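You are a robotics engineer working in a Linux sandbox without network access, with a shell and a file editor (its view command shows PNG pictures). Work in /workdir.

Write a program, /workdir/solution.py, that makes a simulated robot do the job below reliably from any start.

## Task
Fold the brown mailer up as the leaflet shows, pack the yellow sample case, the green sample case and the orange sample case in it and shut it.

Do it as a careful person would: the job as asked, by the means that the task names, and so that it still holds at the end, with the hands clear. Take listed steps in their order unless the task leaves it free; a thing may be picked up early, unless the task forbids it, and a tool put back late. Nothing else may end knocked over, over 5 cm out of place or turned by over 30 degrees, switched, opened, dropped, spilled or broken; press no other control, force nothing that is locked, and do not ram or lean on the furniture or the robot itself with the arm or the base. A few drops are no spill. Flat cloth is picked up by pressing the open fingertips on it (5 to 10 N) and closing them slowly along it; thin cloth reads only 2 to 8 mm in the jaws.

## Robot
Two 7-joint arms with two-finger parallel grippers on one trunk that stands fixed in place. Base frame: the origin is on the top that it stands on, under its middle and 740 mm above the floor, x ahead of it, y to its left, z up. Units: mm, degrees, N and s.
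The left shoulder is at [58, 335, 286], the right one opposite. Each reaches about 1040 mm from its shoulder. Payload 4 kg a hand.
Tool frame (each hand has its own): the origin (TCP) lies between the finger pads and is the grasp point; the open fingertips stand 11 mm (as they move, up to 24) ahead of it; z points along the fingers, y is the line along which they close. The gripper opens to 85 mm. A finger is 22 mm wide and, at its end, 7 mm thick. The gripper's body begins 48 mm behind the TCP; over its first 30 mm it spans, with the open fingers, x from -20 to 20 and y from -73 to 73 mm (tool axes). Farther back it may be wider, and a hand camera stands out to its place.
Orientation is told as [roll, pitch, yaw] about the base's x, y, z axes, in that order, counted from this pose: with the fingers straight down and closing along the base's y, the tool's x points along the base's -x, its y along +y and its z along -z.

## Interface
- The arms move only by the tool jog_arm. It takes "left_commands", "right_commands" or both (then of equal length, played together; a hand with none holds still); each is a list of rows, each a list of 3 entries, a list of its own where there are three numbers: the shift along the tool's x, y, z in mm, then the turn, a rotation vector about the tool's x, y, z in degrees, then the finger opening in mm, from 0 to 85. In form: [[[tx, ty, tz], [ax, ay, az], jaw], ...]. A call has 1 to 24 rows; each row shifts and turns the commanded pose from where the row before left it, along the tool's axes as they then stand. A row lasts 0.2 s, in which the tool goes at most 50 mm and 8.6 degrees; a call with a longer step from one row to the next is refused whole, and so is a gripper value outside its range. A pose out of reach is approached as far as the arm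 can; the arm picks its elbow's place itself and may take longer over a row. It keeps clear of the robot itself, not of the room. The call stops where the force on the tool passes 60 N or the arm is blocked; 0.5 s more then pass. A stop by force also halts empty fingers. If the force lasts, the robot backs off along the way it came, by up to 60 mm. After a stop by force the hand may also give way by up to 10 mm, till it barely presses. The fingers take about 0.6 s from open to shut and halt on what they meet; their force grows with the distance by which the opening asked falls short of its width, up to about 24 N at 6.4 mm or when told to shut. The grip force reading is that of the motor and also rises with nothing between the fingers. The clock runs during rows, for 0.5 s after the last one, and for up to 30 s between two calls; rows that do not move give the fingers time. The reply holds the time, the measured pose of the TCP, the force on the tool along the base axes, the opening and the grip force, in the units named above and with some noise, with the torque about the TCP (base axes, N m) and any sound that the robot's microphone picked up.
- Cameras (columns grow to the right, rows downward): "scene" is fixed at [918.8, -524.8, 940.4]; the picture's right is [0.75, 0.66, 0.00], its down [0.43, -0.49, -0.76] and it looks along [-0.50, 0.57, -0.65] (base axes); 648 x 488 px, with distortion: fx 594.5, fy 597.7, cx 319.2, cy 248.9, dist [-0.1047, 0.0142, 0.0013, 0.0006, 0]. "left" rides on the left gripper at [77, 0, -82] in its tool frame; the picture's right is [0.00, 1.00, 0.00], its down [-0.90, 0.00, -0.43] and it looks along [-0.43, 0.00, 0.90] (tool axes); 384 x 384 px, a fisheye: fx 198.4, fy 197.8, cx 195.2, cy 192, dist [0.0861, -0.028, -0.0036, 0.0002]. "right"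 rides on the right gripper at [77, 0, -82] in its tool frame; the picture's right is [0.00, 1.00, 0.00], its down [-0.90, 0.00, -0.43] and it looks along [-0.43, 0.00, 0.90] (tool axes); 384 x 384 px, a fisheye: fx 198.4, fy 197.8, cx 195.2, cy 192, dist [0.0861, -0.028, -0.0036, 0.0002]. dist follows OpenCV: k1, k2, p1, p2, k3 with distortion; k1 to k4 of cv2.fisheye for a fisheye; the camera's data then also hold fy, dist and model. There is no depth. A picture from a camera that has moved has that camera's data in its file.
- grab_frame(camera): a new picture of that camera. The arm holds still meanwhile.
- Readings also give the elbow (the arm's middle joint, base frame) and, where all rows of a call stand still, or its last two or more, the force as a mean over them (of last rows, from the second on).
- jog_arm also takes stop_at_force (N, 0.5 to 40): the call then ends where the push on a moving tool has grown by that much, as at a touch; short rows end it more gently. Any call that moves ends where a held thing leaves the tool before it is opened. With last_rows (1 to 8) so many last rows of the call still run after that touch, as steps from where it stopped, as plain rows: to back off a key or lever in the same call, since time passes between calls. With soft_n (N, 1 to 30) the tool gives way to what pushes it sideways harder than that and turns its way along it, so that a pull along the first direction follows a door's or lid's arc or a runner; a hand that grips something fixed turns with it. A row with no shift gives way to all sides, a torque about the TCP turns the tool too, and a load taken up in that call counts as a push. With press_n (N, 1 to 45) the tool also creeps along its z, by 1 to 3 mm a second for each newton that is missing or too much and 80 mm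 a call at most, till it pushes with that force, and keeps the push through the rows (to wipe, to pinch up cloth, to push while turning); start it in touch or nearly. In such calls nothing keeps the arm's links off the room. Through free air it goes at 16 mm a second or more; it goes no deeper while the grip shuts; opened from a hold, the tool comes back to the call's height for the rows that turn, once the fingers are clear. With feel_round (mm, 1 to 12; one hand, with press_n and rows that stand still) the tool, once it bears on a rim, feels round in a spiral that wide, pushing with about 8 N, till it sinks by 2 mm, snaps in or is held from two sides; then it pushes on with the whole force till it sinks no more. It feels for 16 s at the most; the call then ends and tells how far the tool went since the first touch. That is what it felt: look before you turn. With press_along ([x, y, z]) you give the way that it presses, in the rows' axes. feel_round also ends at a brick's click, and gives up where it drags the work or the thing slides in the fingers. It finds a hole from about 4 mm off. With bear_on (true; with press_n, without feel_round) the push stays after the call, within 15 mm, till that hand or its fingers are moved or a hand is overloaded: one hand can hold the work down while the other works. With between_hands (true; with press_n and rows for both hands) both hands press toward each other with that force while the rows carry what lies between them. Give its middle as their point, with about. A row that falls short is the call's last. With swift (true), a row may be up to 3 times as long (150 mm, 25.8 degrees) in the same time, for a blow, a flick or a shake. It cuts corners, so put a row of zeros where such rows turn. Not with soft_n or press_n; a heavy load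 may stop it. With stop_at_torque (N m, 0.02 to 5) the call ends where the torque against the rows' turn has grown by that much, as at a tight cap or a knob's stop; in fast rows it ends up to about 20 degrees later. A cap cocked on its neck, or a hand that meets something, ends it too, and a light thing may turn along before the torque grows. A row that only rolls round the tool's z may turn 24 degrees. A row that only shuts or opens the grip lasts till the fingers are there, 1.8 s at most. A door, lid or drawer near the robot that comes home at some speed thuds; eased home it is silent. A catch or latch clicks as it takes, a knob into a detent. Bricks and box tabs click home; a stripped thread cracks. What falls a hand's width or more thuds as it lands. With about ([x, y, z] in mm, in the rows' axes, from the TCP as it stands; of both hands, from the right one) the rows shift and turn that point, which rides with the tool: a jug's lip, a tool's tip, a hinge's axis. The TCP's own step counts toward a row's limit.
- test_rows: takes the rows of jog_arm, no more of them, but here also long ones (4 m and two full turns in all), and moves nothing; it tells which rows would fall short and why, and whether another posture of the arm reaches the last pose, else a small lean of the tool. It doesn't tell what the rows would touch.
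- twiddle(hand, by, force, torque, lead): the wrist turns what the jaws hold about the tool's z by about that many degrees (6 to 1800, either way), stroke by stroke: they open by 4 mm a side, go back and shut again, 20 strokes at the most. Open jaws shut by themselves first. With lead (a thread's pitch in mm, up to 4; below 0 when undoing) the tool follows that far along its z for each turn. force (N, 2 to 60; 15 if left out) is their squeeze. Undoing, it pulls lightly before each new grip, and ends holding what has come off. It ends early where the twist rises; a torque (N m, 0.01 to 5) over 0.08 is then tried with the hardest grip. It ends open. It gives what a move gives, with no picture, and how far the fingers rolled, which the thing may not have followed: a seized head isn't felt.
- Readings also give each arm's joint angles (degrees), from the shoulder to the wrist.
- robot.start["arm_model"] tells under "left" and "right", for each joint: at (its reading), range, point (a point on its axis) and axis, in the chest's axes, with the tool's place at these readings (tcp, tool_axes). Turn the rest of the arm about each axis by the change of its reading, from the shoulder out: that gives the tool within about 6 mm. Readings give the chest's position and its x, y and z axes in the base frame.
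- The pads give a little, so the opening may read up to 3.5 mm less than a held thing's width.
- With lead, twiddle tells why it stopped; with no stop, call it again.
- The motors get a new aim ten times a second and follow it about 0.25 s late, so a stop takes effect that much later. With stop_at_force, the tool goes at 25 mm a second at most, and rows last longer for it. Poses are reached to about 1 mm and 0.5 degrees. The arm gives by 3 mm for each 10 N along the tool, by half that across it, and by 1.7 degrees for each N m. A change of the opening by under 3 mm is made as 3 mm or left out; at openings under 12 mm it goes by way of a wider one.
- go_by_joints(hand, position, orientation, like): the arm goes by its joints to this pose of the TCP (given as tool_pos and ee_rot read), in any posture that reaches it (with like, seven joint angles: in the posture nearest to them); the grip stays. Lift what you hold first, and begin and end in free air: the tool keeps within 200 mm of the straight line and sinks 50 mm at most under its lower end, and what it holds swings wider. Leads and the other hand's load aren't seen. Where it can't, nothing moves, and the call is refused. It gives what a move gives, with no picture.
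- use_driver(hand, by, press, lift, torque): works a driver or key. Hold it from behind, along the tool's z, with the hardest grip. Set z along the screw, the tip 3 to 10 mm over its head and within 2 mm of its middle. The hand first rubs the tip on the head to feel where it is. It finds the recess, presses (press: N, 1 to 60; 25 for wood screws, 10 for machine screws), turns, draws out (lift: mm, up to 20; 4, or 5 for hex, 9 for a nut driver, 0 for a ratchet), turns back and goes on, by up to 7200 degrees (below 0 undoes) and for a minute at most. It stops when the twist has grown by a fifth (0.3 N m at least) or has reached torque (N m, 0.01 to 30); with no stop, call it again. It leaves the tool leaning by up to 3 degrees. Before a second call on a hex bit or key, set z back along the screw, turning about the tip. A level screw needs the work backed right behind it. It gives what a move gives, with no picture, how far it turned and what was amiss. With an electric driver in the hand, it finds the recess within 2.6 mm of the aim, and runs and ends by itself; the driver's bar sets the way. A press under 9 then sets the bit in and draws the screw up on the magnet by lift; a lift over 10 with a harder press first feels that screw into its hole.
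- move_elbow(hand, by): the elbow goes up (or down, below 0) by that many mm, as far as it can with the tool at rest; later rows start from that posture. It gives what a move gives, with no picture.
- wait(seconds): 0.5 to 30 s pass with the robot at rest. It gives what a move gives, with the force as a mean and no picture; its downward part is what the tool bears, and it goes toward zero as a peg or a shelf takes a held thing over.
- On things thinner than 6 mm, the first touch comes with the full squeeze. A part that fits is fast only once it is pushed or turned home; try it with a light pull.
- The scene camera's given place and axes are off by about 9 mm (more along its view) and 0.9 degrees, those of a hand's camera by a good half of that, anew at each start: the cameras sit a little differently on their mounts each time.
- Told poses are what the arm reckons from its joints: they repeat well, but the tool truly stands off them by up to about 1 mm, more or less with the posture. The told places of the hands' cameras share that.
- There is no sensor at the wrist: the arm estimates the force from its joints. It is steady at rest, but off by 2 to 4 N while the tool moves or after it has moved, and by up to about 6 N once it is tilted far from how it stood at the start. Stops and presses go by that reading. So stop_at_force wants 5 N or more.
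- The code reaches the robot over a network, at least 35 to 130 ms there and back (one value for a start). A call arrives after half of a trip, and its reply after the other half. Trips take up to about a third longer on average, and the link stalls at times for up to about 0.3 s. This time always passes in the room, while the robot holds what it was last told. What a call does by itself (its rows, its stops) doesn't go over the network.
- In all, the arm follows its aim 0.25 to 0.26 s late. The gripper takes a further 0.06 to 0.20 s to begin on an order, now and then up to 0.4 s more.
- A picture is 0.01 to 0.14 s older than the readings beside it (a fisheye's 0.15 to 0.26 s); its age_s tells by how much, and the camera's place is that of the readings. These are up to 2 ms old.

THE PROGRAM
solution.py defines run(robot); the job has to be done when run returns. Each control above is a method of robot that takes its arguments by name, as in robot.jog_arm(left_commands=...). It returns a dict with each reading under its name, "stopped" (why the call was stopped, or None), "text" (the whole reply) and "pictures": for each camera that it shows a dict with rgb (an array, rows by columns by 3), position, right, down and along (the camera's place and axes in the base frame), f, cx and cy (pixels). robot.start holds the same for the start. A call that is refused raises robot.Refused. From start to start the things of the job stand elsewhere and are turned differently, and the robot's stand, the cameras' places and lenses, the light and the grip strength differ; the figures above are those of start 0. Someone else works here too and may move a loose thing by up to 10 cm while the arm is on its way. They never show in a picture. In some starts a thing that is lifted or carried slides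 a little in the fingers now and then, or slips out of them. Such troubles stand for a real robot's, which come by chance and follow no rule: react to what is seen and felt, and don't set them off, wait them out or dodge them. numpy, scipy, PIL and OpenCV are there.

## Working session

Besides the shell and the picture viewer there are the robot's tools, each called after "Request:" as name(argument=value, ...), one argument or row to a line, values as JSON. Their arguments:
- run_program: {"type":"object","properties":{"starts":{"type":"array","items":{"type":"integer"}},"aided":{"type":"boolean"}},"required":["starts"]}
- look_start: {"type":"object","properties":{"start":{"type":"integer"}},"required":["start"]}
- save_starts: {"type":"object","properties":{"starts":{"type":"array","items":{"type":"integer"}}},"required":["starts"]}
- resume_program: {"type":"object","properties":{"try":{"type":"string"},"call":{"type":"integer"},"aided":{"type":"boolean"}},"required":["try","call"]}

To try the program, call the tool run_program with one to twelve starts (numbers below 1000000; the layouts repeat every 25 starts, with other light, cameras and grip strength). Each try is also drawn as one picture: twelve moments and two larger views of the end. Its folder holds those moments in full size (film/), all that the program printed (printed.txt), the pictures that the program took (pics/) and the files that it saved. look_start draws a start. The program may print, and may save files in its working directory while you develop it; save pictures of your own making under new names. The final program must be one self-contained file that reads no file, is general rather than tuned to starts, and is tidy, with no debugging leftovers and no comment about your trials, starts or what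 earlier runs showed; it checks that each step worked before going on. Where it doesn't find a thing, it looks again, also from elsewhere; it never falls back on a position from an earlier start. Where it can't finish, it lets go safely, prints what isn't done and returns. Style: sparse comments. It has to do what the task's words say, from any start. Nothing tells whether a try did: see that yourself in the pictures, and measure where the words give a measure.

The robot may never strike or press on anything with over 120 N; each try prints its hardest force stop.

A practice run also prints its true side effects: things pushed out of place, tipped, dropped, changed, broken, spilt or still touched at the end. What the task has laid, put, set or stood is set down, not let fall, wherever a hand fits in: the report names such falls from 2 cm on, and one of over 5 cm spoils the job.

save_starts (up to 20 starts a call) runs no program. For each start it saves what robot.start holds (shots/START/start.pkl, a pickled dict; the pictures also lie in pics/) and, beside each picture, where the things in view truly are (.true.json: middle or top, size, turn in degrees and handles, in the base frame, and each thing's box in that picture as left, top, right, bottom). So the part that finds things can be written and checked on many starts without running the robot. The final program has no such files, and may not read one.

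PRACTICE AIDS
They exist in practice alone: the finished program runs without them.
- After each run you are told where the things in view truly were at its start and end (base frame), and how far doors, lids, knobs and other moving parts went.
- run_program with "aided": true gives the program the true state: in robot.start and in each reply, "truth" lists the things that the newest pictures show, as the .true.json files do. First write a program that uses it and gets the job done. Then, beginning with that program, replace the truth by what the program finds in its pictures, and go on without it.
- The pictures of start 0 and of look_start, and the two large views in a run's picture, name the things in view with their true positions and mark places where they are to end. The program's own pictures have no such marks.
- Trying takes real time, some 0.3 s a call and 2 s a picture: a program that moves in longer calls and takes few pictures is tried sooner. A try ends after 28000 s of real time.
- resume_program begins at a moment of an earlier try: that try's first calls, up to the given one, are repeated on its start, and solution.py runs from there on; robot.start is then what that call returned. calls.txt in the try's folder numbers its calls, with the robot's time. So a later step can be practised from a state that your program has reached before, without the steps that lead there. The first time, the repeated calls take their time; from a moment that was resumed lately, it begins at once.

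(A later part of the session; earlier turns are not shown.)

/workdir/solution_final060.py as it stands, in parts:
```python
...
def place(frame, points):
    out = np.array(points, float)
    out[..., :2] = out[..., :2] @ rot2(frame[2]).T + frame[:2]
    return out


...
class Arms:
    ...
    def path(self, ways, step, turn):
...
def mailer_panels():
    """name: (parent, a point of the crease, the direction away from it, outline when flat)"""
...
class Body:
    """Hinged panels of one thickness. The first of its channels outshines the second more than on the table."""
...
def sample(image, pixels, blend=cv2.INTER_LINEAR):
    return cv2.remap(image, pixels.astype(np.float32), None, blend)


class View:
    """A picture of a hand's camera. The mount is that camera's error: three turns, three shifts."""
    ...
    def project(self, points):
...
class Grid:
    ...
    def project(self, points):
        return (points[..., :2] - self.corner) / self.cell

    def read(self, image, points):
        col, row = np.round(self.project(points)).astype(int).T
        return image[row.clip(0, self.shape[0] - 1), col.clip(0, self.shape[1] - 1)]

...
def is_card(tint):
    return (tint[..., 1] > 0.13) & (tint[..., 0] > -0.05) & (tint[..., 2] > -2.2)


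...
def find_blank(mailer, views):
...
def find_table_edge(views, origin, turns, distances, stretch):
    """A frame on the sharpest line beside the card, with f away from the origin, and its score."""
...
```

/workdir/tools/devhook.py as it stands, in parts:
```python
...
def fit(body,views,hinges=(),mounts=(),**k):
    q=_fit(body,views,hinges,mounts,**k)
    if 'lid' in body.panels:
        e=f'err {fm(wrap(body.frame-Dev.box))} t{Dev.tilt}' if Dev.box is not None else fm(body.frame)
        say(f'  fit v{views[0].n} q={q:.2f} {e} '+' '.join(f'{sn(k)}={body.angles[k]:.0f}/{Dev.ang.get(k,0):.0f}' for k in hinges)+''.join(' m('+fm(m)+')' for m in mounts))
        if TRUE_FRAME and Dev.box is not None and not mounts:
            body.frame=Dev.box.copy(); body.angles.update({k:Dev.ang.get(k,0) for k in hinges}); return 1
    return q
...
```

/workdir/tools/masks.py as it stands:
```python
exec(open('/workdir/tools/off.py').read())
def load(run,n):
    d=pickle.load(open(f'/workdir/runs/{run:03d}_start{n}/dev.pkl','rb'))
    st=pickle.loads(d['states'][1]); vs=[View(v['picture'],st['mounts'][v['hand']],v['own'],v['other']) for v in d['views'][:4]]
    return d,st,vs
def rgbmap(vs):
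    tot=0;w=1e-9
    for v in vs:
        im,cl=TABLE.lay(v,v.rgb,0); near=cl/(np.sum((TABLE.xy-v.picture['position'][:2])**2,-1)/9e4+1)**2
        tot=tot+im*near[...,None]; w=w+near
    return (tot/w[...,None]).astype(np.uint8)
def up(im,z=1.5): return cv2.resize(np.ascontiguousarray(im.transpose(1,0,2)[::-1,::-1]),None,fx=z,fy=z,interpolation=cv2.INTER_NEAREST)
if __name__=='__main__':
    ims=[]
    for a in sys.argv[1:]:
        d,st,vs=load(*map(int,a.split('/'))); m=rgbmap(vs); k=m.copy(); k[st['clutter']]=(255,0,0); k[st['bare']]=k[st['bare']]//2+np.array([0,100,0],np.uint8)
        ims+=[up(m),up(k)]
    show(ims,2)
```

```bash
cd /workdir; tools/lg 063_start112 '== 0' 40; python3 - <<'E'
import pickle,numpy as np
s=pickle.load(open('/workdir/shots/'+sorted(__import__('os').listdir('/workdir/shots'))[0]+'/start.pkl','rb'))
print(s['arm_model']['right']['range'])
for r in ('063_start102','063_start113'):
    J=pickle.load(open(f'/workdir/runs/{r}/dev.pkl','rb'))['joints']
    steps=[]
    for j in J:
        if j[1] not in steps: steps.append(j[1])
    print(r)
    for st in steps:
        a=np.array([j[3] for j in J if j[1]==st])
        f=lambda h:' '.join(f'{a[:,h,k].min():.0f}..{a[:,h,k].max():.0f}' for k in (0,1,2,4,6))
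        print(f'{st[:22]:22} L {f(0):46} R {f(1):46}',sum(j[4] for j in J if j[1]==st) or '')
E
```

```text
== 0 look the table over from call 0
1 2s l(430 330 354) F(0 -2 -0) g0 r(430 -150 354) F(0 1 -2) g0  | 235 12 -25 t0 
2 12s l(400 310 354) F(1 -0 -1) g0  | 235 12 -25 t0 
3 21s r(400 -130 354) F(-0 1 -2) g0  | 235 12 -25 t0 
4 23s l(320 255 284) F(-1 0 -1) g0 r(320 -85 284) F(2 -2 1) g0  | 235 12 -25 t0 
7 26s l(189 285 284) F(-0 -1 -1) g0 r(190 -115 284) F(2 1 -1) g0  | 235 12 -25 t0 
10 32s l(329 106 173) F(1 -0 -1) g0 r(231 -112 173) F(-0 0 0) g0  | 235 12 -25 t0 
  fit v0 q=0.92 err -0.4 -1.3 -0.3 t0  m(0.2 0.2 -0.6 -4.1 -3.5 -4.9) m(0.1 -0.1 0.4 -4.5 -1.5 0.2)
13 37s l(320 315 285) F(1 -1 -0) g0 r(320 -145 284) F(1 0 1) g0  | 235 12 -25 t0 
16 40s l(190 345 284) F(-0 -1 -1) g0 r(190 -175 284) F(2 -1 -2) g0  | 235 12 -25 t0 
19 46s l(324 106 174) F(0 1 0) g0 r(226 -113 173) F(1 0 0) g0  | 235 12 -25 t0 
  fit v6 q=0.92 err -0.4 -0.9 -0.2 t0  m(0.1 0.1 -0.6 -2.9 -4.4 -5.2) m(0.1 -0.2 0.5 -3.6 -1.5 0.3)
22 52s l(320 375 284) F(-1 -0 -0) g0 r(320 -205 285) F(-1 1 -1) g0  | 235 12 -25 t0 
25 55s l(190 404 284) F(-2 -0 0) g0 r(189 -235 284) F(3 0 0) g0  | 235 12 -25 t0 
28 61s l(324 106 173) F(-2 0 0) g0 r(226 -112 174) F(2 -2 0) g0  | 235 12 -25 t0 
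  fit v12 q=0.92 err -0.1 -0.8 -0.3 t0  m(0.1 0.2 -0.7 -3.1 -4.2 -4.9) m(-0.0 -0.2 0.4 -3.4 -2.1 0.5)
<run_path>.Failed: the blank or the table's edge is not to be seen
31 65s l(324 106 174) F(-1 0 -1) g14  | 235 12 -25 t0 
32 67s l(327 105 305) F(-2 -0 -0) g14  | 235 12 -25 t0 
33 68s r(226 -112 173) F(2 -1 0) g14  | 235 12 -25 t0 
34 70s r(229 -114 306) F(2 1 -2) g14  | 235 12 -25 t0 
0 look the table over: the blank or the table's edge is not to be seen 70s cpu 11 | 235 12 -25 t0 
[[-175.0, 175.0], [-126.0, 126.0], [-175.0, 175.0], [2.0, 145.0], [-175.0, 175.0], [-117.0, 117.0], [-175.0, 175.0]]
063_start102
look the table over    L -23..123 -42..23 -42..73 -10..41 -84..134      R 11..47 -6..18 -20..2 -7..5 -147..149           
slide the blank to the L -11..9 14..39 -45..-26 7..29 -46..-28          R 33..44 15..44 -16..-12 -7..4 -68..-44          
loosen the back crease L -75..8 -6..78 -51..-30 -24..20 -42..36         R -7..67 -5..43 -39..-15 -26..47 -47..22         
fold the front wall    L -49..11 -4..76 -36..-21 -22..6 -33..32         R -29..59 -6..46 -50..-20 -28..59 -33..7         
fold the back wall     L -50..63 -8..42 -42..-5 -22..45 -39..31         R -29..24 -11..58 -56..-3 -76..2 -68..-6         
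fold the left ears     L -32..14 -4..50 -16..-4 -40..-6 -26..31         R 32..32 38..45 -4..6 -77..-57 -73..-53          
fold the right ears    L -34..0 -4..42 -22..-8 -56..-21 -63..31         R 13..50 -6..51 0..11 -88..-21 -82..-10          
square the back wall   L -9..-9 37..37 -21..-21 -56..-56 -44..-44       R 46..106 -5..20 19..40 -20..11 -165..-16        
lock the right side wa L -26..-9 37..44 -29..-22 -59..-56 -43..-28      R 5..69 -6..46 18..36 -77..-18 -21..79           
lock the left side wal L -35..34 -6..46 -22..18 -56..-10 -63..66        R 47..59 -6..44 28..32 -101..-18 -48..-18        
pack the yellow case   L -1..4 -6..6 18..20 -20..-18 26..29             R 24..69 -12..57 -22..38 -89..16 -68..0          
pack the green case    L 1..4 -6..6 20..23 -21..-18 26..30              R 24..73 -2..50 -24..4 -24..23 -47..7            
pack the orange case   L -47..18 -10..46 -27..20 -18..7 -44..26         R 13..22 -4..9 -12..-8 -24..1 -31..-13           
close the cases up     L -31..23 -5..40 -21..-11 -21..3 -40..31         R 13..13 -5..-4 -12..-12 -24..-24 -13..-13       
fold the right wing    L -3..-3 37..38 -22..-21 -61..-60 -45..-44       R -18..24 -5..47 -33..-12 -81..-12 -48..-12      
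fold the left wing     L -25..12 -5..41 -21..8 -60..-15 -66..29         R 5..24 -4..42 -21..-20 -55..-25 -76..-12        
bend the flap          L -50..-15 -5..64 -23..4 -53..-20 29..172        R 24..33 -5..42 -21..-3 -55..-23 -91..-15        
tuck the flap in       L -32..23 -5..36 -33..4 -21..18 -144..30         R 6..80 -4..41 -29..-9 -25..59 -41..103          
press the lid shut     L -39..21 -5..33 -24..-19 -22..12 -48..31        R 6..6 -4..-4 -18..-18 -25..-24 -12..-11         
063_start113
look the table over    L -25..1 -26..11 -46..-14 -10..5 -84..175        R -20..42 -6..33 -82..-3 -3..33 -146..122        
move cases out of the  L -8..8 -4..35 -46..-0 -10..23 -58..35           R 23..23 17..17 -5..-5 -2..-1 -16..-16           
slide the blank to the L -7..29 5..39 -35..-19 -9..20 -65..-31          R 36..40 11..43 -14..-6 -5..1 -44..-34           
loosen the back crease L -63..9 -7..76 -38..-25 -24..17 -40..35         R 6..71 -2..42 -30..-7 -24..42 -44..28           
fold the front wall    L -48..10 -6..75 -33..-21 -23..4 -32..32         R -9..65 -2..44 -34..-9 -25..52 -26..16          
fold the back wall     L -48..65 -10..41 -40..1 -22..42 -38..30         R -18..23 -6..55 -51..-6 -74..1 -68..-8          
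fold the left ears     L -28..17 -6..50 -13..1 -45..-10 -23..29         R 28..30 39..46 -8..2 -70..-52 -75..-57          
fold the right ears    L -28..1 -6..41 -20..-5 -64..-21 -61..29         R 7..45 -3..50 -7..5 -79..-17 -83..-7            
square the back wall   L -8..-8 37..37 -20..-20 -64..-64 -38..-38       R 19..83 -2..17 -4..15 -24..15 -174..-7          
lock the right side wa L -25..-8 37..43 -27..-20 -70..-64 -38..-20      R -12..56 -2..45 -10..16 -65..-18 -28..66        
lock the left side wal L -32..38 -9..46 -20..23 -64..-14 -62..72        R 32..44 -2..42 11..15 -94..-23 -49..-7          
pack the yellow case   L 6..10 -9..6 23..30 -22..-17 21..28             R -12..47 -7..53 -23..21 -80..10 -71..-10        
pack the green case    L 6..9 -9..5 25..29 -22..-18 21..27              R 23..49 -2..59 -18..-5 -12..30 -48..18          
pack the orange case   L -17..27 -13..39 -16..25 -18..12 -44..21        R 9..20 -1..10 -13..-10 -24..2 -31..-6           
close the cases up     L -22..25 -8..40 -15..-2 -21..-0 -40..27         R 9..9 -1..-1 -14..-13 -24..-24 -7..-6           
fold the right wing    L -0..0 36..37 -18..-17 -71..-70 -39..-37        R -19..23 -1..47 -34..-14 -67..-9 -51..-6        
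fold the left wing     L -23..15 -8..41 -17..14 -71..-19 -66..24        R -3..25 -1..42 -25..-18 -50..-24 -77..-6        
bend the flap          L -53..-19 -8..64 -25..1 -57..-21 26..175        R 16..31 -2..42 -19..-6 -50..-24 -90..-7         
tuck the flap in       L -39..18 -8..38 -40..-0 -23..23 -153..29        R 10..84 -1..39 -28..-5 -24..59 -36..112         
press the lid shut     L -52..17 -8..35 -32..-27 -24..17 -56..31        R 10..10 -1..-0 -12..-12 -24..-24 -6..-5         
```

View /workdir/runs/063_start112/film.png

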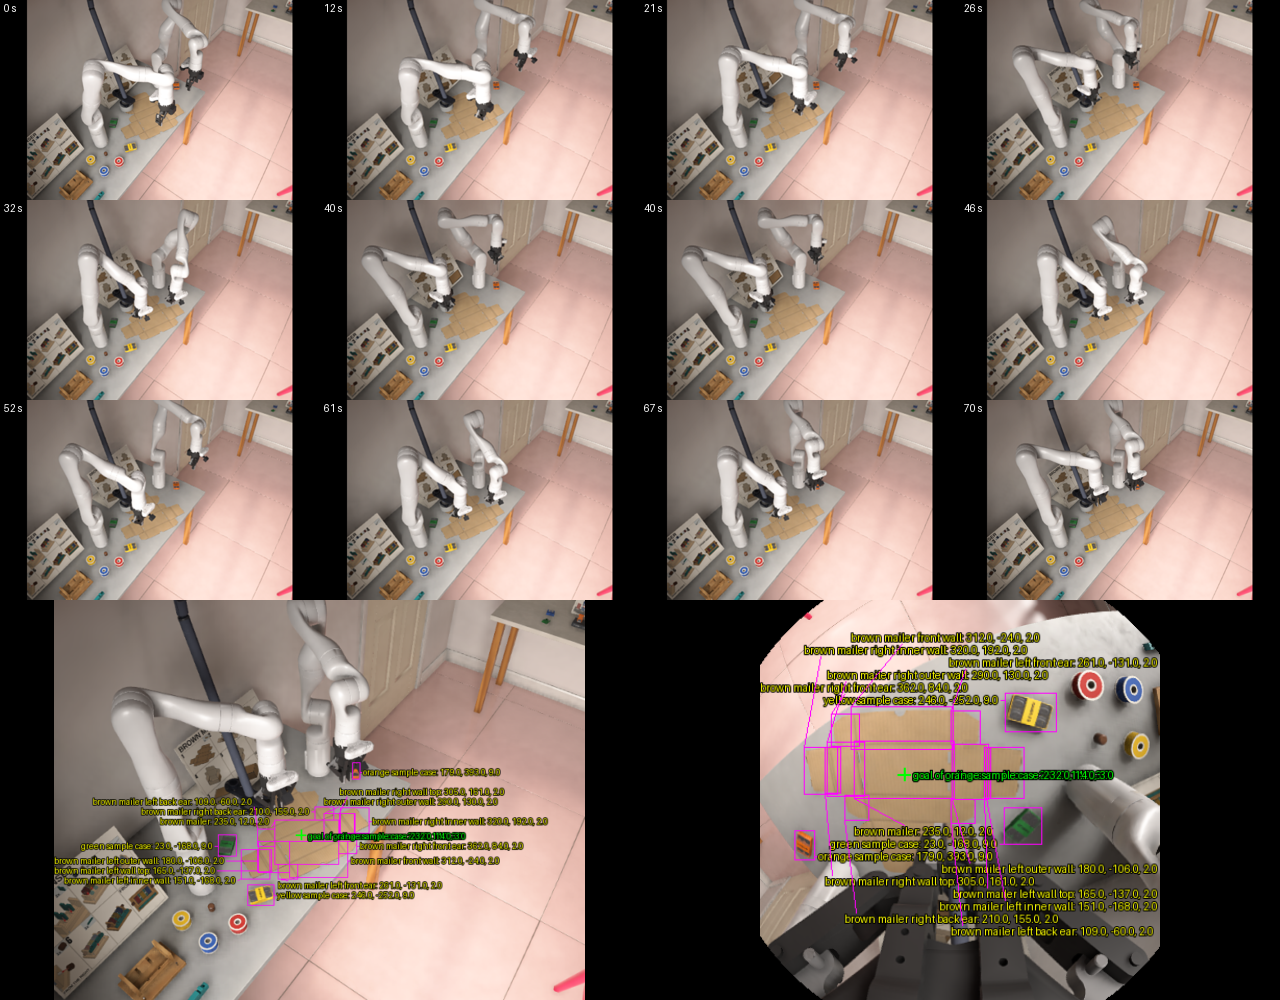

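```bash
cd /workdir; cat src/2_vision.py
```

```text
# ---------------------------------------------------------------- vision

def rectangle(f0, f1, r0, r1):
    return [(f0, r0), (f1, r0), (f1, r1), (f0, r1)]


def mirrored(half):
    return half + [(f, -r) for f, r in half[::-1]]


def mailer_panels():
    """name: (parent, a point of the crease, the direction away from it, outline when flat)"""
    ear = [(115, 95), (114, 119), (109, 132), (98, 145), (56, 145), (56, 95)]
    panels = {
        "floor": (None, None, None, rectangle(-54, 54, -98, 98)),
        "front": ("floor", (54, 0), (1, 0), mirrored([(54, 95), (117, 95), (117, 11), (109, 7)])),
        "back": ("floor", (-54, 0), (-1, 0), rectangle(-117, -54, -95, 95)),
        "lid": ("back", (-117, 0), (-1, 0), rectangle(-222, -117, -87, 87)),
        "flap": ("lid", (-222, 0), (-1, 0), mirrored([(-222, 82), (-262, 82), (-273, 77), (-278, 66)])),
    }
    for name, parent, crease, outline in (
            ("front ear", "front", 95, ear),
            ("back ear", "back", 95, [(-f, r) for f, r in ear]),
            ("wing", "lid", 87, [(-121, 87), (-132, 109), (-147, 128), (-163, 142), (-199, 142), (-217, 87)]),
            ("outer", "floor", 98, rectangle(-54, 54, 98, 161.5)),
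            ("top", "outer", 161.5, rectangle(-54, 54, 161.5, 168)),
            ("inner", "top", 168, rectangle(-50, 50, 168, 229))):
        for s in HANDS:
            panels[name, s] = (parent if parent in panels else (parent, s), (0, s * crease), (0, s),
                               [(f, s * r) for f, r in outline])
    return panels


class Body:
    """Hinged panels of one thickness. The first of its channels outshines the second more than on the table."""

    def __init__(self, panels, thickness, channels):
        self.panels, self.half, self.channels = panels, thickness / 2, channels
        self.frame, self.angles, self.rims = np.zeros(3), {}, {}
        for name, (*_, outline) in panels.items():
            corners = np.array(outline, float)
            self.rims[name] = np.vstack([np.linspace(a, b, 1 + int(np.linalg.norm(b - a) / 6), endpoint=False)
                                         for a, b in zip(corners, np.roll(corners, -1, 0))])
        self.ends = np.cumsum([len(rim) for rim in self.rims.values()])
        self.after = np.concatenate([np.roll(part, -1) for part in np.split(np.arange(self.ends[-1]), self.ends[:-1])])

    def points(self, face=0):
        """The panels' rims in the base frame, on the lower face (-1), the upper (1) or midway."""
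        moves, out = {}, []
        for name, (parent, crease, away, _) in self.panels.items():
            turn, shift = moves.get(parent, (np.eye(3), np.array([0, 0, self.half])))
            if self.angles.get(name):
                fold = rot3(np.array([away[1], -away[0], 0]) * self.angles[name])
                turn, shift = turn @ fold, shift + turn @ (np.eye(3) - fold)[:, :2] @ crease
            moves[name] = turn, shift
            out.append(self.rims[name] @ turn[:, :2].T + turn[:, 2] * face * self.half + shift)
        return place(self.frame, np.vstack(out))

    def cover(self, project, shape, zoom=1):
        mask = np.zeros((shape[0] * zoom, shape[1] * zoom), np.uint8)
        for face in (-1, 0, 1):
            pixels = np.round(((project(self.points(face)) + 0.5) * zoom - 0.5) * 16).astype(np.int32)
            for rim in np.split(pixels, self.ends[:-1]):
                cv2.fillPoly(mask, [rim], 1, shift=4)
        return mask


def sample(image, pixels, blend=cv2.INTER_LINEAR):
    return cv2.remap(image, pixels.astype(np.float32), None, blend)


class View:
    """A picture of a hand's camera. The mount is that camera's error: three turns, three shifts."""

    def __init__(self, picture, mount, own, other):
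        self.picture, self.mount = picture, mount
        self.axes = np.array([picture[k] for k in ("right", "down", "along")])
        self.rgb = cv2.GaussianBlur(picture["rgb"].astype(np.float32), (0, 0), 0.7)
        self.clear = np.zeros(self.rgb.shape[:2], np.uint8)
        cv2.circle(self.clear, (int(picture["cx"]), int(picture["cy"])), int(picture["f"] * 1.06), 1, -1)
        for part in gripper_parts(own)[:5] + gripper_parts(other):
            part = part[(part - picture["position"]) @ self.axes[2] > 15]
            if len(part):
                hull = cv2.convexHull(self.project(part).astype(np.int32))
                cv2.fillPoly(self.clear, [hull], 0)
        self.clear = cv2.erode(self.clear, np.ones((9, 9), np.uint8), borderValue=0)
        log = np.log(self.rgb + 4)
        tint = np.dstack([log[..., 0] - log[..., 1], log[..., 1] - log[..., 2], log[..., 1]])
        seen = tint[(self.clear > 0) & (self.rgb.min(2) > 45) & (self.rgb.max(2) < 250)]
        grey = seen[seen[:, 1] < np.percentile(seen[:, 1], 12) + 0.1]
        grey = grey[grey[:, 0] < np.percentile(grey[:, 0], 20) + 0.08]
        self.tint = tint - np.median(grey, 0)

    def project(self, points):
        p = self.picture
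        q = (points - p["position"]) @ (rot3(self.mount[:3]) @ self.axes).T + self.mount[3:]
        out = np.hypot(q[..., 0], q[..., 1]) + 1e-9
        angle = np.arctan2(out, q[..., 2])
        scale = angle * np.polyval([*p["dist"][::-1], 1], np.minimum(angle, 1.15) ** 2) / out
        return q[..., :2] * scale[..., None] * [p["f"], p["fy"]] + [p["cx"], p["cy"]] - 0.5


class Grid:
    """Cells on the table; rows run along y and columns along x."""

    def __init__(self, x0, x1, y0, y1, cell):
        self.corner, self.cell = np.array([x0, y0], float), cell
        self.xy = np.stack(np.meshgrid(np.arange(x0, x1, cell), np.arange(y0, y1, cell)), -1).astype(float)
        self.shape = self.xy.shape[:2]

    def project(self, points):
        return (points[..., :2] - self.corner) / self.cell

    def read(self, image, points):
        col, row = np.round(self.project(points)).astype(int).T
        return image[row.clip(0, self.shape[0] - 1), col.clip(0, self.shape[1] - 1)]

    def lay(self, view, image, z):
        """The image as if all that it shows lay at height z, and where the view is clear."""
        pixels = view.project(np.dstack([self.xy, np.full(self.shape, z)]))
        return sample(image, pixels), sample(view.clear, pixels, cv2.INTER_NEAREST) > 0

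    def mosaic(self, views, feature, z):
        total, weight = 0, 1e-9
        for view in views:
            image, clear = self.lay(view, feature(view.tint).astype(np.float32), z)
            near = clear / (np.sum((self.xy - view.picture["position"][:2]) ** 2, -1) / 9e4 + 1) ** 2
            total, weight = total + image * near, weight + near
        return (total / weight).astype(np.float32)

    def search(self, images, pattern, radius, turns):
        """The frame in which pattern(f, r), one weight for each image, scores best."""
        n = int(radius / self.cell)
        offsets = np.stack(np.meshgrid(*[np.arange(-n, n + 1) * self.cell] * 2), -1)
        best = -np.inf, None
        for turn in turns:
            weights = pattern(*np.moveaxis(offsets @ rot2(turn), -1, 0))
            score = sum(cv2.filter2D(image, -1, w.astype(np.float32), borderType=cv2.BORDER_CONSTANT)
                        for image, w in zip(images, weights))
            if score.max() > best[0]:
                best = score.max(), np.array([*self.xy.reshape(-1, 2)[score.argmax()], turn])
        return best


TABLE = Grid(-200, 600, -600, 700, 5)


def is_card(tint):
    return (tint[..., 1] > 0.13) & (tint[..., 0] > -0.05) & (tint[..., 2] > -2.2)


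def find_edges(body, view, span):
    """Rim segments on the body's outline, their normals, and how far along these the picture has them."""
    pixels = view.project(body.points())
    middle, along = (pixels + pixels[body.after]) / 2, pixels[body.after] - pixels
    length = np.linalg.norm(along, axis=1)
    normal = along[:, ::-1] * [1, -1] / (length[:, None] + 1e-9)
    thick = np.abs(np.sum((view.project(body.points(1)) - pixels) * normal, 1))
    cover = body.cover(view.project, view.clear.shape, 2)

    def covered(distances):
        probes = middle[:, None] + normal[:, None] * distances[..., None]
        return sample(cover, probes * 2 + 0.5, cv2.INTER_NEAREST).any(1)

    beyond = thick[:, None] + [1.2, 2.5, 4]
    normal[covered(beyond)] *= -1
    keep = ~covered(beyond) & covered(-beyond[:, 1:2]) & (length > 0.8)
    steps = np.arange(-span - 3, span + 3.1, 0.5)
    probes = middle[:, None] + normal[:, None] * (thick[:, None] + steps)[..., None]
    keep &= sample(view.clear, probes, cv2.INTER_NEAREST).all(1)
    high, low = np.moveaxis(sample(view.rgb, probes)[..., body.channels] + 4, -1, 0)
    fall = cv2.filter2D(np.log(high / low), -1, np.array([[1.0] * 5 + [0] * 3 + [-1.0] * 5]) / 5)[:, 6:-6]
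    best = np.argmax(np.minimum(fall, 0.2) + fall / 20 - np.abs(steps[6:-6]) * 0.04 / span, 1)
    rows = np.arange(len(best))[:, None]
    window = best[:, None] + np.arange(13)
    high, low = high[rows, window], low[rows, window]
    # This mix of the two channels is zero on the background, however bright that is.
    share = high - low * (high[:, -2:].sum(1) / low[:, -2:].sum(1))[:, None]
    share = np.maximum.accumulate(share[:, ::-1], 1)
    inside = np.clip(share / np.maximum(share[:, -1:], 1e-3) * 2 - 0.5, 0, 1).sum(1)
    found = keep & (fall[rows[:, 0], best] > 0.09)
    offset = steps[best] + (inside - 0.5) * 0.5
    return np.flatnonzero(found), normal[found], (np.sum(middle * normal, 1) + offset)[found], keep.sum()


def fit(body, views, hinges=(), mounts=(), spans=(10, 5, 3, 2)):
    """Fits the body's frame, these hinges and these cameras' mounts; gives the share of the outline that fits."""
    def assign(x):
        body.frame = x[:3].copy()
        body.angles.update(zip(hinges, x[3:]))
        for mount, values in zip(mounts, x[3 + len(hinges):].reshape(-1, 6)):
            mount[:] = values

    def misses():
        points, out = body.points(), []
        for view, (index, normal, target, _) in zip(views, edges):
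            middle = (view.project(points[index]) + view.project(points[body.after[index]])) / 2
            out.append(np.sum(middle * normal, 1) - target)
        return np.concatenate(out)

    def cost(x, soft):
        assign(x)
        miss = misses()
        return np.r_[np.sign(miss) * soft * np.sqrt(np.log1p((miss / soft) ** 2)), (x - prior) / spread]

    x = np.r_[body.frame, [body.angles.get(name, 0) for name in hinges], np.ravel(mounts)]
    prior = np.r_[x[:3 + len(hinges)], np.zeros(6 * len(mounts))]
    spread = np.r_[20, 20, 8, [12] * len(hinges), [0.35, 0.35, 0.35, 3, 3, 6] * len(mounts)]
    for span in spans:
        edges = [find_edges(body, view, span) for view in views]
        x = least_squares(cost, x, x_scale=spread, args=(span / 3,), max_nfev=8).x
        assign(x)
    return np.sum(np.abs(misses()) < 1.5) / max(sum(edge[3] for edge in edges), 20)


def overlay(mailer, views, hinges):
    """Shifts the mailer and swings these hinges till it covers the most card and the least else."""
    cards = [(is_card(view.tint) * 2 - 1) * view.clear for view in views]

    def score(x):
        mailer.frame = x[:3]
        mailer.angles.update(zip(hinges, x[3:]))
        gain = sum(card[mailer.cover(view.project, card.shape) > 0].sum() for view, card in zip(views, cards))
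        return gain - np.abs(x - start).sum() * 4

    x = start = np.r_[mailer.frame, [mailer.angles.get(name, 0) for name in hinges]]
    best = score(x)
    for size in (24, 12, 6):
        steps = np.diag(np.r_[size, size, size / 3, [size] * len(hinges)])
        for _ in range(8):
            gain, better = max(((score(y), y) for y in np.vstack([x + steps, x - steps])), key=lambda p: p[0])
            if gain <= best:
                break
            best, x = gain, better
    score(x)


def find_blank(mailer, views):
    mailer.frame, mailer.angles = BASE, {}
    local = Grid(-320, 321, -320, 321, 5)
    inside = mailer.cover(local.project, local.shape)
    weights = (2.0 * inside - cv2.dilate(inside, np.ones((11, 11), np.uint8))) / inside.sum()
    card = TABLE.mosaic(views, lambda tint: is_card(tint) * 2 - 1, 3)
    score, mailer.frame = TABLE.search([card], lambda f, r: [local.read(weights, np.dstack([f, r])).T],
                                       320, range(-180, 180, 4))
    return score > 0.6


def find_table_edge(views, origin, turns, distances, stretch):
    """A frame on the sharpest line beside the card, with f away from the origin, and its score."""
    images = []
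    for view in views:
        free = view.clear * (1 - cv2.dilate(is_card(view.tint).astype(np.uint8), np.ones((5, 5), np.uint8)))
        images.append(np.dstack([view.tint * [1, 0, 0.4], free]).astype(np.float32))

    def best(turns, distances):
        found = []
        lines = np.stack(np.meshgrid(distances, stretch, [0]), -1)[:, :, 0]
        kernel = np.zeros((1, 1 + 2 * int(9 / (distances[1] - distances[0]))))
        kernel[0] = np.sign(np.arange(kernel.size) - kernel.size // 2) * 2 / kernel.size
        for turn in turns:
            total, count = 0, 40
            for view, image in zip(views, images):
                strip = sample(image, view.project(place([*origin[:2], turn], lines)))
                free = cv2.erode(strip[..., 3], np.ones(kernel.shape, np.uint8)) > 0.99
                step = cv2.filter2D(strip[..., :3], -1, kernel)
                step *= (free / (np.linalg.norm(step, axis=2) + 0.06))[..., None]
                total, count = total + np.linalg.norm(step.sum(0), axis=1), count + free.sum(0)
            score = total / count
            found.append((score.max(), turn, distances[score.argmax()]))
        return max(found)

    _, turn, distance = best(origin[2] + np.array(turns, float), np.array(distances, float))
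    score, turn, distance = best(turn + np.arange(-1.2, 1.3, 0.15), distance + np.arange(-24, 24, 1.0))
    return np.array([*place([*origin[:2], turn], [distance, 0]), wrap(turn)]), score


CASES = {
    "yellow": ([1, 2], lambda red, yellow, light: (yellow > 0.36) & (red < 0.33 * yellow) & (red > -0.2)),
    "green": ([1, 0], lambda red, yellow, light: (red < -0.2) & (yellow > 0.1)),
    "orange": ([0, 2], lambda red, yellow, light: (red > np.interp(light, [-0.5, -0.2], [0.4, 0.3]))
               & (red > 0.4 * yellow) & (yellow > 0.45 * red) & (light > -1.6)),
}


def is_coloured(colour, tint):
    return CASES[colour][1](*np.moveaxis(tint, -1, 0))


def find_case(colour, views, grid):
    """A case shows a coloured band between two dark windows."""
    def pattern(f, r):
        band, windows = (abs(f) < 11) & (abs(r) < 21), (abs(abs(f) - 26) < 10) & (abs(r) < 19)
        around = (abs(f) < 62) & (abs(r) < 47) & ((abs(f) > 46) | (abs(r) > 31))
        band, windows, around = (part / part.sum() for part in (band, windows, around))
        return band - around - windows, windows - around - band / 2

    band = grid.mosaic(views, partial(is_coloured, colour), 17)
    grey = grid.mosaic(views, lambda tint: np.hypot(tint[..., 0], tint[..., 1]) < 0.25, 17)
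    light = grid.mosaic(views, lambda tint: tint[..., 2], 17)
    block = np.ones((int(66 / grid.cell) | 1,) * 2, np.uint8)
    dark = np.clip((cv2.morphologyEx(light, cv2.MORPH_CLOSE, block).clip(0) - light) / 0.6, 0, 1)
    score, frame = grid.search([band, dark * grey * cv2.dilate(band, block)], pattern, 80, range(0, 180, 6))
    if score < 1.1:
        return None
    case = Body({"case": (None, None, None, rectangle(-38, 38, -23, 23))}, 17, CASES[colour][0])
    case.frame = frame
    return case.frame if fit(case, views, spans=(5, 3)) > 0.5 else frame


def find_band(colour, view, frame, z):
    """The middle of a case's band at height z, as f and r in this frame."""
    cells = np.stack(np.meshgrid(np.arange(-54, 55), np.arange(-95, 96), [z]), -1)[:, :, 0]
    band = is_coloured(colour, sample(view.tint, view.project(place(frame, cells))))
    band = cv2.morphologyEx(band.astype(np.uint8), cv2.MORPH_OPEN, np.ones((13, 13), np.uint8))
    labels = cv2.connectedComponents(band)[1]
    areas = np.bincount(labels[band > 0], minlength=1)
    return cells[labels == areas.argmax()].mean(0)[:2] if areas.max() > 400 else None
```

```bash
cd /workdir; ls tools; cat > tools/edge112.py <<'E'
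import sys,glob,pickle
exec(''.join(open(f).read() for f in sorted(glob.glob('/workdir/src/[0-9]_*.py'))))
D=pickle.load(open('/workdir/runs/063_start112/dev.pkl','rb'))['views']
from PIL import Image
rows=[]
for k in (0,6,12):
    vs=[View(d['picture'],D[-1]['mount'] if d['hand']==D[-1]['hand'] else D[-2]['mount'],d['own'],d['other']) for d in D[k:k+4]]
    print(find_table_edge(vs,D[k]['box'],range(-45,45),range(40,330,3),range(-400,400,8)))
    if k==0:
        rows.append(np.hstack([v.picture['rgb'] for v in vs]))
        rows.append(np.hstack([np.dstack([(v.tint[...,0]*600+128).clip(0,255)*v.clear,(v.tint[...,0]*600+128).clip(0,255)*(1-is_card(v.tint)*.6),(v.tint[...,0]*600+128).clip(0,255)]).astype(np.uint8) for v in vs]))
Image.fromarray(np.vstack(rows)).save('/workdir/view/e112.png')
E
python3 tools/edge112.py
```

```text
build.py
cam.py
casescore.py
casetest.py
cs2.py
cs3.py
cs4.py
dev.py
devhook.py
dry.py
edge.py
edges.json
geo.py
last.sh
layouts.py
lg
lib0.py
lib1.py
lib2.py
margin.py
masks.py
mk.sh
mont.py
off.py
old_solution.py
plan.py
sheet.py
sub.py
tints.py
x_fine.py
x_lock.py
x_retuck.py
(array([279.28917614, -98.45120586, -68.15      ]), np.float64(0.18815220475761812))
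(array([408.90930576,  17.6172387 ,   1.85      ]), np.float64(0.15716887882777622))
(array([ 384.29195697, -268.77733453,  -62.        ]), np.float64(0.18736033223981235))
```

View /workdir/view/e112.png

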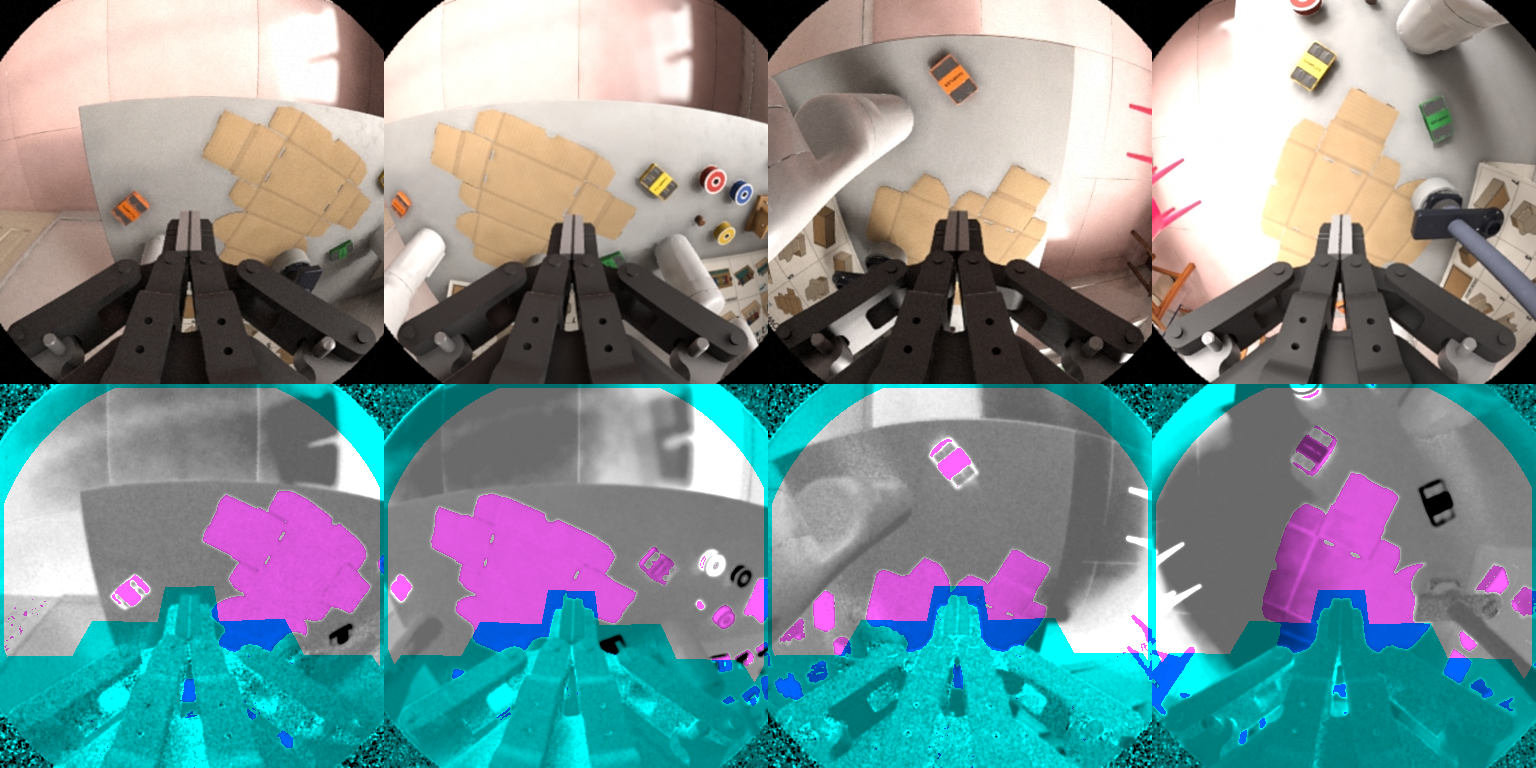

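```bash
cd /workdir; head -c 1500 tools/edges.json; echo; cat tools/edge.py | head -50; nproc; python3 - <<'E'
import glob,pickle
n=0;S=set()
for f in sorted(glob.glob('/workdir/runs/*/dev.pkl')):
    try: D=pickle.load(open(f,'rb'))['views']
    except Exception as e: continue
    if len(D)>=4 and D[0].get('call',99)<12 and D[0].get('step','').startswith('look'):
        S.add(int(f.split('start')[1].split('/')[0])); n+=1
print(n,sorted(S))
E
ls runs/060_start100/pics | head -12; cat runs/060_start100/pics/007_left.json
```

```text
{"0": 404, "1": 534, "2": 518, "3": 616, "4": 524, "5": 646, "6": 522, "7": 474, "8": 524, "9": 524, "10": 522, "11": 516, "12": 622, "13": 592, "14": 522, "15": 576, "16": 418, "17": 518, "18": 578, "19": 572, "20": 524, "22": 592, "23": 524, "24": 678}
exec(open('/workdir/tools/masks.py').read().split("if __name__")[0])
import os
for d in sorted(glob.glob('/workdir/runs/04[4-9]_start*')):
    if not os.path.exists(d+'/dev.pkl'): continue
    r,n=d.split('/')[-1].split('_start')
    try: _,st,vs=load(int(r),int(n))
    except Exception: continue
    o=f'{r} {n} L{int(n)%25}'
    for s in HANDS:
        e,q=find_table_edge(vs,st['work'],[90*s],range(150,620,3),s*np.arange(-60,150,3)); o+=f' | {fm(e,0)} {q:.2f}'
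    e,q=find_table_edge(vs,st['rest'][2],range(-45,45),range(40,330,3),np.arange(-400,400,8)); print(o,'| front',fm(e),f'{q:.2f}',fm(place(inverse(st['work']),e[:2])[:1]))
2
66 [0, 5, 7, 14, 15, 25, 26, 33, 39, 40, 49, 52, 53, 54, 56, 57, 59, 60, 61, 62, 63, 65, 66, 67, 68, 69, 70, 72, 73, 75, 80, 83, 87, 89, 91, 94, 96, 97, 99, 102, 112, 113]
000_left.json
000_left.png
000_right.json
000_right.png
000_scene.json
000_scene.png
007_left.json
007_left.png
008_right.json
008_right.png
011_left.json
011_left.png
{"position": [396.4, 255.6, 365.8], "right": [0.0015, -1.0, -0.0001], "down": [-0.902, -0.0014, 0.4316], "along": [-0.4316, -0.0006, -0.902], "f": 198.4, "cx": 195.2, "cy": 192.0, "fy": 197.8, "dist": [0.0861, -0.028, -0.0036, 0.0002], "model": "fisheye", "age_s": 0.188}
```

```bash
cd /workdir; cat > tools/edgeset.py <<'E'
# collects survey views -> /workdir/view/surveys.pkl
import sys,glob,pickle,json,os
exec(''.join(open(f).read() for f in sorted(glob.glob('/workdir/src/[0-9]_*.py'))))
from PIL import Image
out={}; tmpl=None
for f in sorted(glob.glob('/workdir/runs/*/dev.pkl')):
    try: P=pickle.load(open(f,'rb')); D=P['views']
    except Exception as e: continue
    if int(f.split('/')[-2][:3])>=44 and len(D)>=6 and D[0].get('call',99)<12 and D[0].get('step','').startswith('look'):
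        n=int(f.split('start')[1].split('/')[0])
        if n%25==21: continue
        mounts={d['hand']:d['mount'] for d in D[6:8]} if len(D)>=8 else {}
        work=pickle.loads(P['states'][1])['work'] if 1 in P['states'] else None
        out[n]=dict(views=[dict(picture=d['picture'],hand=d['hand'],own=d['own'],other=d['other'],mount=mounts.get(d['hand'],np.zeros(6))) for d in D[:4]],box=D[0]['box'],work=work)
        tmpl=D
for d in sorted(glob.glob('/workdir/runs/*_start*')):
    n=int(d.split('start')[1])
    if os.path.exists(d+'/dev.pkl') or int(d.split('/')[-1][:3])<60 or n in out or n%25==21: continue
    fs=sorted(glob.glob(d+'/pics/*.json'))[3:9]
    if len(fs)<6: continue
    vs=[]
    for f,t in zip(fs,tmpl):
        p={k:np.array(v) if isinstance(v,list) else v for k,v in json.load(open(f)).items()}; p['rgb']=np.array(Image.open(f[:-4]+'png').convert('RGB'))
        vs.append(dict(picture=p,hand=t['hand'],own=t['own'],other=t['other'],mount=np.zeros(6)))
    m=Body(mailer_panels(),3,[1,2]); V=[View(v['picture'],v['mount'],v['own'],v['other']) for v in vs[:4]]
    find_blank(m,V); fit(m,V)
    out[n]=dict(views=vs[:4],box=m.frame,work=None)
pickle.dump(out,open('/workdir/view/surveys.pkl','wb'))
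for n in sorted(out,key=lambda n:(n%25,n)):
    o=out[n]; V=[View(v['picture'],v['mount'],v['own'],v['other']) for v in o['views']]
    e,q=find_table_edge(V,o['box'],range(-45,45),range(40,330,3),range(-400,400,8))
    print(n%25,n,np.round(o['box']),'edge x at y=90: %.0f turn %.1f q %.2f'%(e[0]-(90-e[1])*math.tan(math.radians(e[2])),e[2],q))
E
python3 tools/edgeset.py
```

```text
0 0 [194. 156.  23.] edge x at y=90: 400 turn -0.2 q 0.53
0 25 [194. 156.  23.] edge x at y=90: 399 turn 0.0 q 0.48
0 75 [194. 156.  23.] edge x at y=90: 399 turn -0.3 q 0.46
0 100 [195. 158.  23.] edge x at y=90: 401 turn -0.8 q 0.26
1 26 [213.  90.  33.] edge x at y=90: 399 turn 0.2 q 0.33
1 101 [211.  85.  32.] edge x at y=90: 395 turn -0.8 q 0.39
2 52 [249.  72. -14.] edge x at y=90: 398 turn 0.6 q 0.25
2 102 [249.  72. -14.] edge x at y=90: 400 turn -0.3 q 0.49
3 53 [274.  -7. -16.] edge x at y=90: 400 turn -0.3 q 0.50
3 103 [271.  -9. -16.] edge x at y=90: 395 turn -0.1 q 0.48
4 54 [245. 148. -28.] edge x at y=90: 401 turn 0.0 q 0.50
4 104 [246. 144. -28.] edge x at y=90: 400 turn -0.1 q 0.36
5 5 [271.  22. -13.] edge x at y=90: 401 turn 0.3 q 0.46
5 80 [271.  22. -13.] edge x at y=90: 400 turn 0.3 q 0.36
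5 105 [270.  24. -14.] edge x at y=90: 400 turn -0.9 q 0.47
6 56 [202.  83. -14.] edge x at y=90: 403 turn -1.0 q 0.30
6 106 [207.  85. -14.] edge x at y=90: 402 turn -0.2 q 0.30
7 7 [239.  94.   0.] edge x at y=90: 399 turn -0.3 q 0.54
7 57 [239.  94.   0.] edge x at y=90: 399 turn 0.7 q 0.33
7 107 [241.  96.  -0.] edge x at y=90: 402 turn -0.0 q 0.36
8 33 [276. 107.   4.] edge x at y=90: 399 turn 0.3 q 0.41
8 83 [276. 107.   4.] edge x at y=90: 398 turn 0.2 q 0.28
8 108 [275. 106.   3.] edge x at y=90: 399 turn -0.2 q 0.46
9 59 [192. 161. -34.] edge x at y=90: 399 turn -0.2 q 0.36
9 109 [194. 161. -34.] edge x at y=90: 400 turn 0.7 q 0.36
10 60 [212. 176.  12.] edge x at y=90: 401 turn 0.0 q 0.53
10 110 [212. 176.  11.] edge x at y=90: 402 turn 0.4 q 0.46
11 61 [200. 147.  31.] edge x at y=90: 401 turn -0.2 q 0.29
11 111 [194. 147.  31.] edge x at y=90: 394 turn -0.8 q 0.48
12 62 [235.  12. -25.] edge x at y=90: 399 turn 0.0 q 0.49
12 87 [235.  12. -25.] edge x at y=90: 399 turn 0.2 q 0.49
12 112 [235.  12. -25.] edge x at y=90: 749 turn -68.2 q 0.19
13 63 [194.  11.  12.] edge x at y=90: 397 turn -0.2 q 0.49
13 113 [194.  11.  12.] edge x at y=90: 397 turn 0.3 q 0.44
14 14 [248. 141. -28.] edge x at y=90: 402 turn -0.3 q 0.37
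14 39 [248. 141. -28.] edge x at y=90: 401 turn -0.6 q 0.49
14 89 [248. 141. -28.] edge x at y=90: 400 turn -0.2 q 0.49
15 15 [222.   9. -26.] edge x at y=90: 401 turn 0.3 q 0.33
15 40 [222.   9. -26.] edge x at y=90: 397 turn -0.2 q 0.47
15 65 [222.   9. -26.] edge x at y=90: 397 turn 0.0 q 0.50
16 66 [212.  74. -28.] edge x at y=90: 400 turn 0.6 q 0.32
16 91 [212.  74. -28.] edge x at y=90: 400 turn 0.0 q 0.54
17 67 [231. 149. -14.] edge x at y=90: 400 turn 0.0 q 0.50
18 68 [260.  45.   2.] edge x at y=90: 400 turn 0.0 q 0.44
19 69 [190.  36.  -1.] edge x at y=90: 400 turn 0.2 q 0.55
19 94 [190.  36.  -1.] edge x at y=90: 398 turn 1.0 q 0.25
20 70 [269. 109.  28.] edge x at y=90: 399 turn 0.2 q 0.52
22 72 [212.  52.   5.] edge x at y=90: 399 turn 0.7 q 0.28
22 97 [212.  52.   5.] edge x at y=90: 400 turn 0.4 q 0.32
23 73 [228. 137. -12.] edge x at y=90: 400 turn -0.2 q 0.31
24 49 [199.  82.  34.] edge x at y=90: 402 turn 0.2 q 0.44
24 99 [199.  82.  34.] edge x at y=90: 396 turn -0.6 q 0.38
```

```bash
cd /workdir; cat > tools/edgetry.py <<'E'
import sys,glob,pickle
exec(''.join(open(f).read() for f in sorted(glob.glob('/workdir/src/[0-9]_*.py'))))
S=pickle.load(open('/workdir/view/surveys.pkl','rb'))
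def scores(views,origin,turns,distances,stretch,soft,w,blown,half,sharp):
    images=[]
    for view in views:
        free = view.clear * (1 - cv2.dilate(is_card(view.tint).astype(np.uint8), np.ones((5, 5), np.uint8)))
        if blown: free=free*(cv2.erode(view.rgb.min(2),np.ones((9,9),np.uint8))<247)
        images.append(np.dstack([view.tint * w, free]).astype(np.float32))
    lines = np.stack(np.meshgrid(distances, stretch, [0]), -1)[:, :, 0]
    kernel = np.zeros((1, 1 + 2 * int(half / (distances[1] - distances[0]))))
    kernel[0] = np.sign(np.arange(kernel.size) - kernel.size // 2) * 2 / kernel.size
    out=[]
    for turn in turns:
        total, count = 0, 40
        for view, image in zip(views, images):
            strip = sample(image, view.project(place([*origin[:2], turn], lines)))
            free = cv2.erode(strip[..., 3], np.ones(kernel.shape, np.uint8)) > 0.99
            step = cv2.filter2D(strip[..., :3], -1, kernel)
            if sharp:
                k=kernel.size//2+1
                step=step-(np.roll(step,k,1)+np.roll(step,-k,1))/2
            step *= (free / (np.linalg.norm(step, axis=2) + soft))[..., None]
            total, count = total + np.linalg.norm(step.sum(0), axis=1), count + free.sum(0)
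        out.append(total/count)
    return np.array(out)
VS={n:[View(v['picture'],v['mount'],v['own'],v['other']) for v in o['views']] for n,o in S.items()}
T=np.arange(-30,31.);Dd=np.arange(40,330,3.)
for var in eval(sys.argv[1]):
    R=[]
    for n,o in S.items():
        sc=scores(VS[n],o['box'],T,Dd,np.arange(-400,400,8),*var)
        d0=400-o['box'][0]
        near=(abs(T)[:,None]<=8)&(abs(Dd-d0)[None]<=36); core=(abs(T)[:,None]<=1)&(abs(Dd-d0)[None]<=8)
        R.append((sc[core].max(),sc[~near].max(),n))
    R=np.array(R); ratio=R[:,0]/R[:,1]; o=np.argsort(ratio)[:4]
    print(var,'true min %.2f %.2f med %.2f false max %.2f med %.2f'%(*np.sort(R[:,0])[:2],np.median(R[:,0]),R[:,1].max(),np.median(R[:,1])),' '.join(f'{R[i,2]:.0f}:{ratio[i]:.1f}' for i in o),flush=True)
E
time python3 tools/edgetry.py "[(0.06,[1,0,.4],0,9,0),(0.06,[1,0,.4],1,9,0),(0.03,[1,0,.4],1,9,0),(0.06,[1,0,.4],1,9,1),(0.03,[1,0,.4],1,9,1),(0.06,[1,0,.8],1,9,1),(0.03,[1,0,.4],1,6,1),(0.015,[1,0,.4],1,9,1)]"
```

```text
(0.06, [1, 0, 0.4], 0, 9, 0) true min 0.18 0.24 med 0.45 false max 0.22 med 0.17 112:1.2 100:1.5 83:1.5 66:1.6
(0.06, [1, 0, 0.4], 1, 9, 0) true min 0.22 0.26 med 0.45 false max 0.22 med 0.17 112:1.4 83:1.4 100:1.5 66:1.6
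(0.03, [1, 0, 0.4], 1, 9, 0) true min 0.28 0.32 med 0.55 false max 0.30 med 0.24 112:1.2 100:1.3 83:1.4 61:1.4
(0.06, [1, 0, 0.4], 1, 9, 1) true min 0.27 0.27 med 0.42 false max 0.21 med 0.14 97:1.8 83:1.9 52:2.0 66:2.0
(0.03, [1, 0, 0.4], 1, 9, 1) true min 0.34 0.34 med 0.53 false max 0.29 med 0.19 52:1.7 97:1.7 83:1.8 106:1.8
(0.06, [1, 0, 0.8], 1, 9, 1) true min 0.30 0.31 med 0.43 false max 0.26 med 0.18 97:1.5 72:1.6 14:1.7 113:1.7
(0.03, [1, 0, 0.4], 1, 6, 1) true min 0.30 0.33 med 0.48 false max 0.22 med 0.16 106:1.8 97:1.9 52:1.9 61:2.0
(0.015, [1, 0, 0.4], 1, 9, 1) true min 0.40 0.40 med 0.62 false max 0.36 med 0.25 52:1.5 106:1.6 100:1.6 72:1.6
real	4m32.251s
user	4m23.608s
sys	0m8.740s
```

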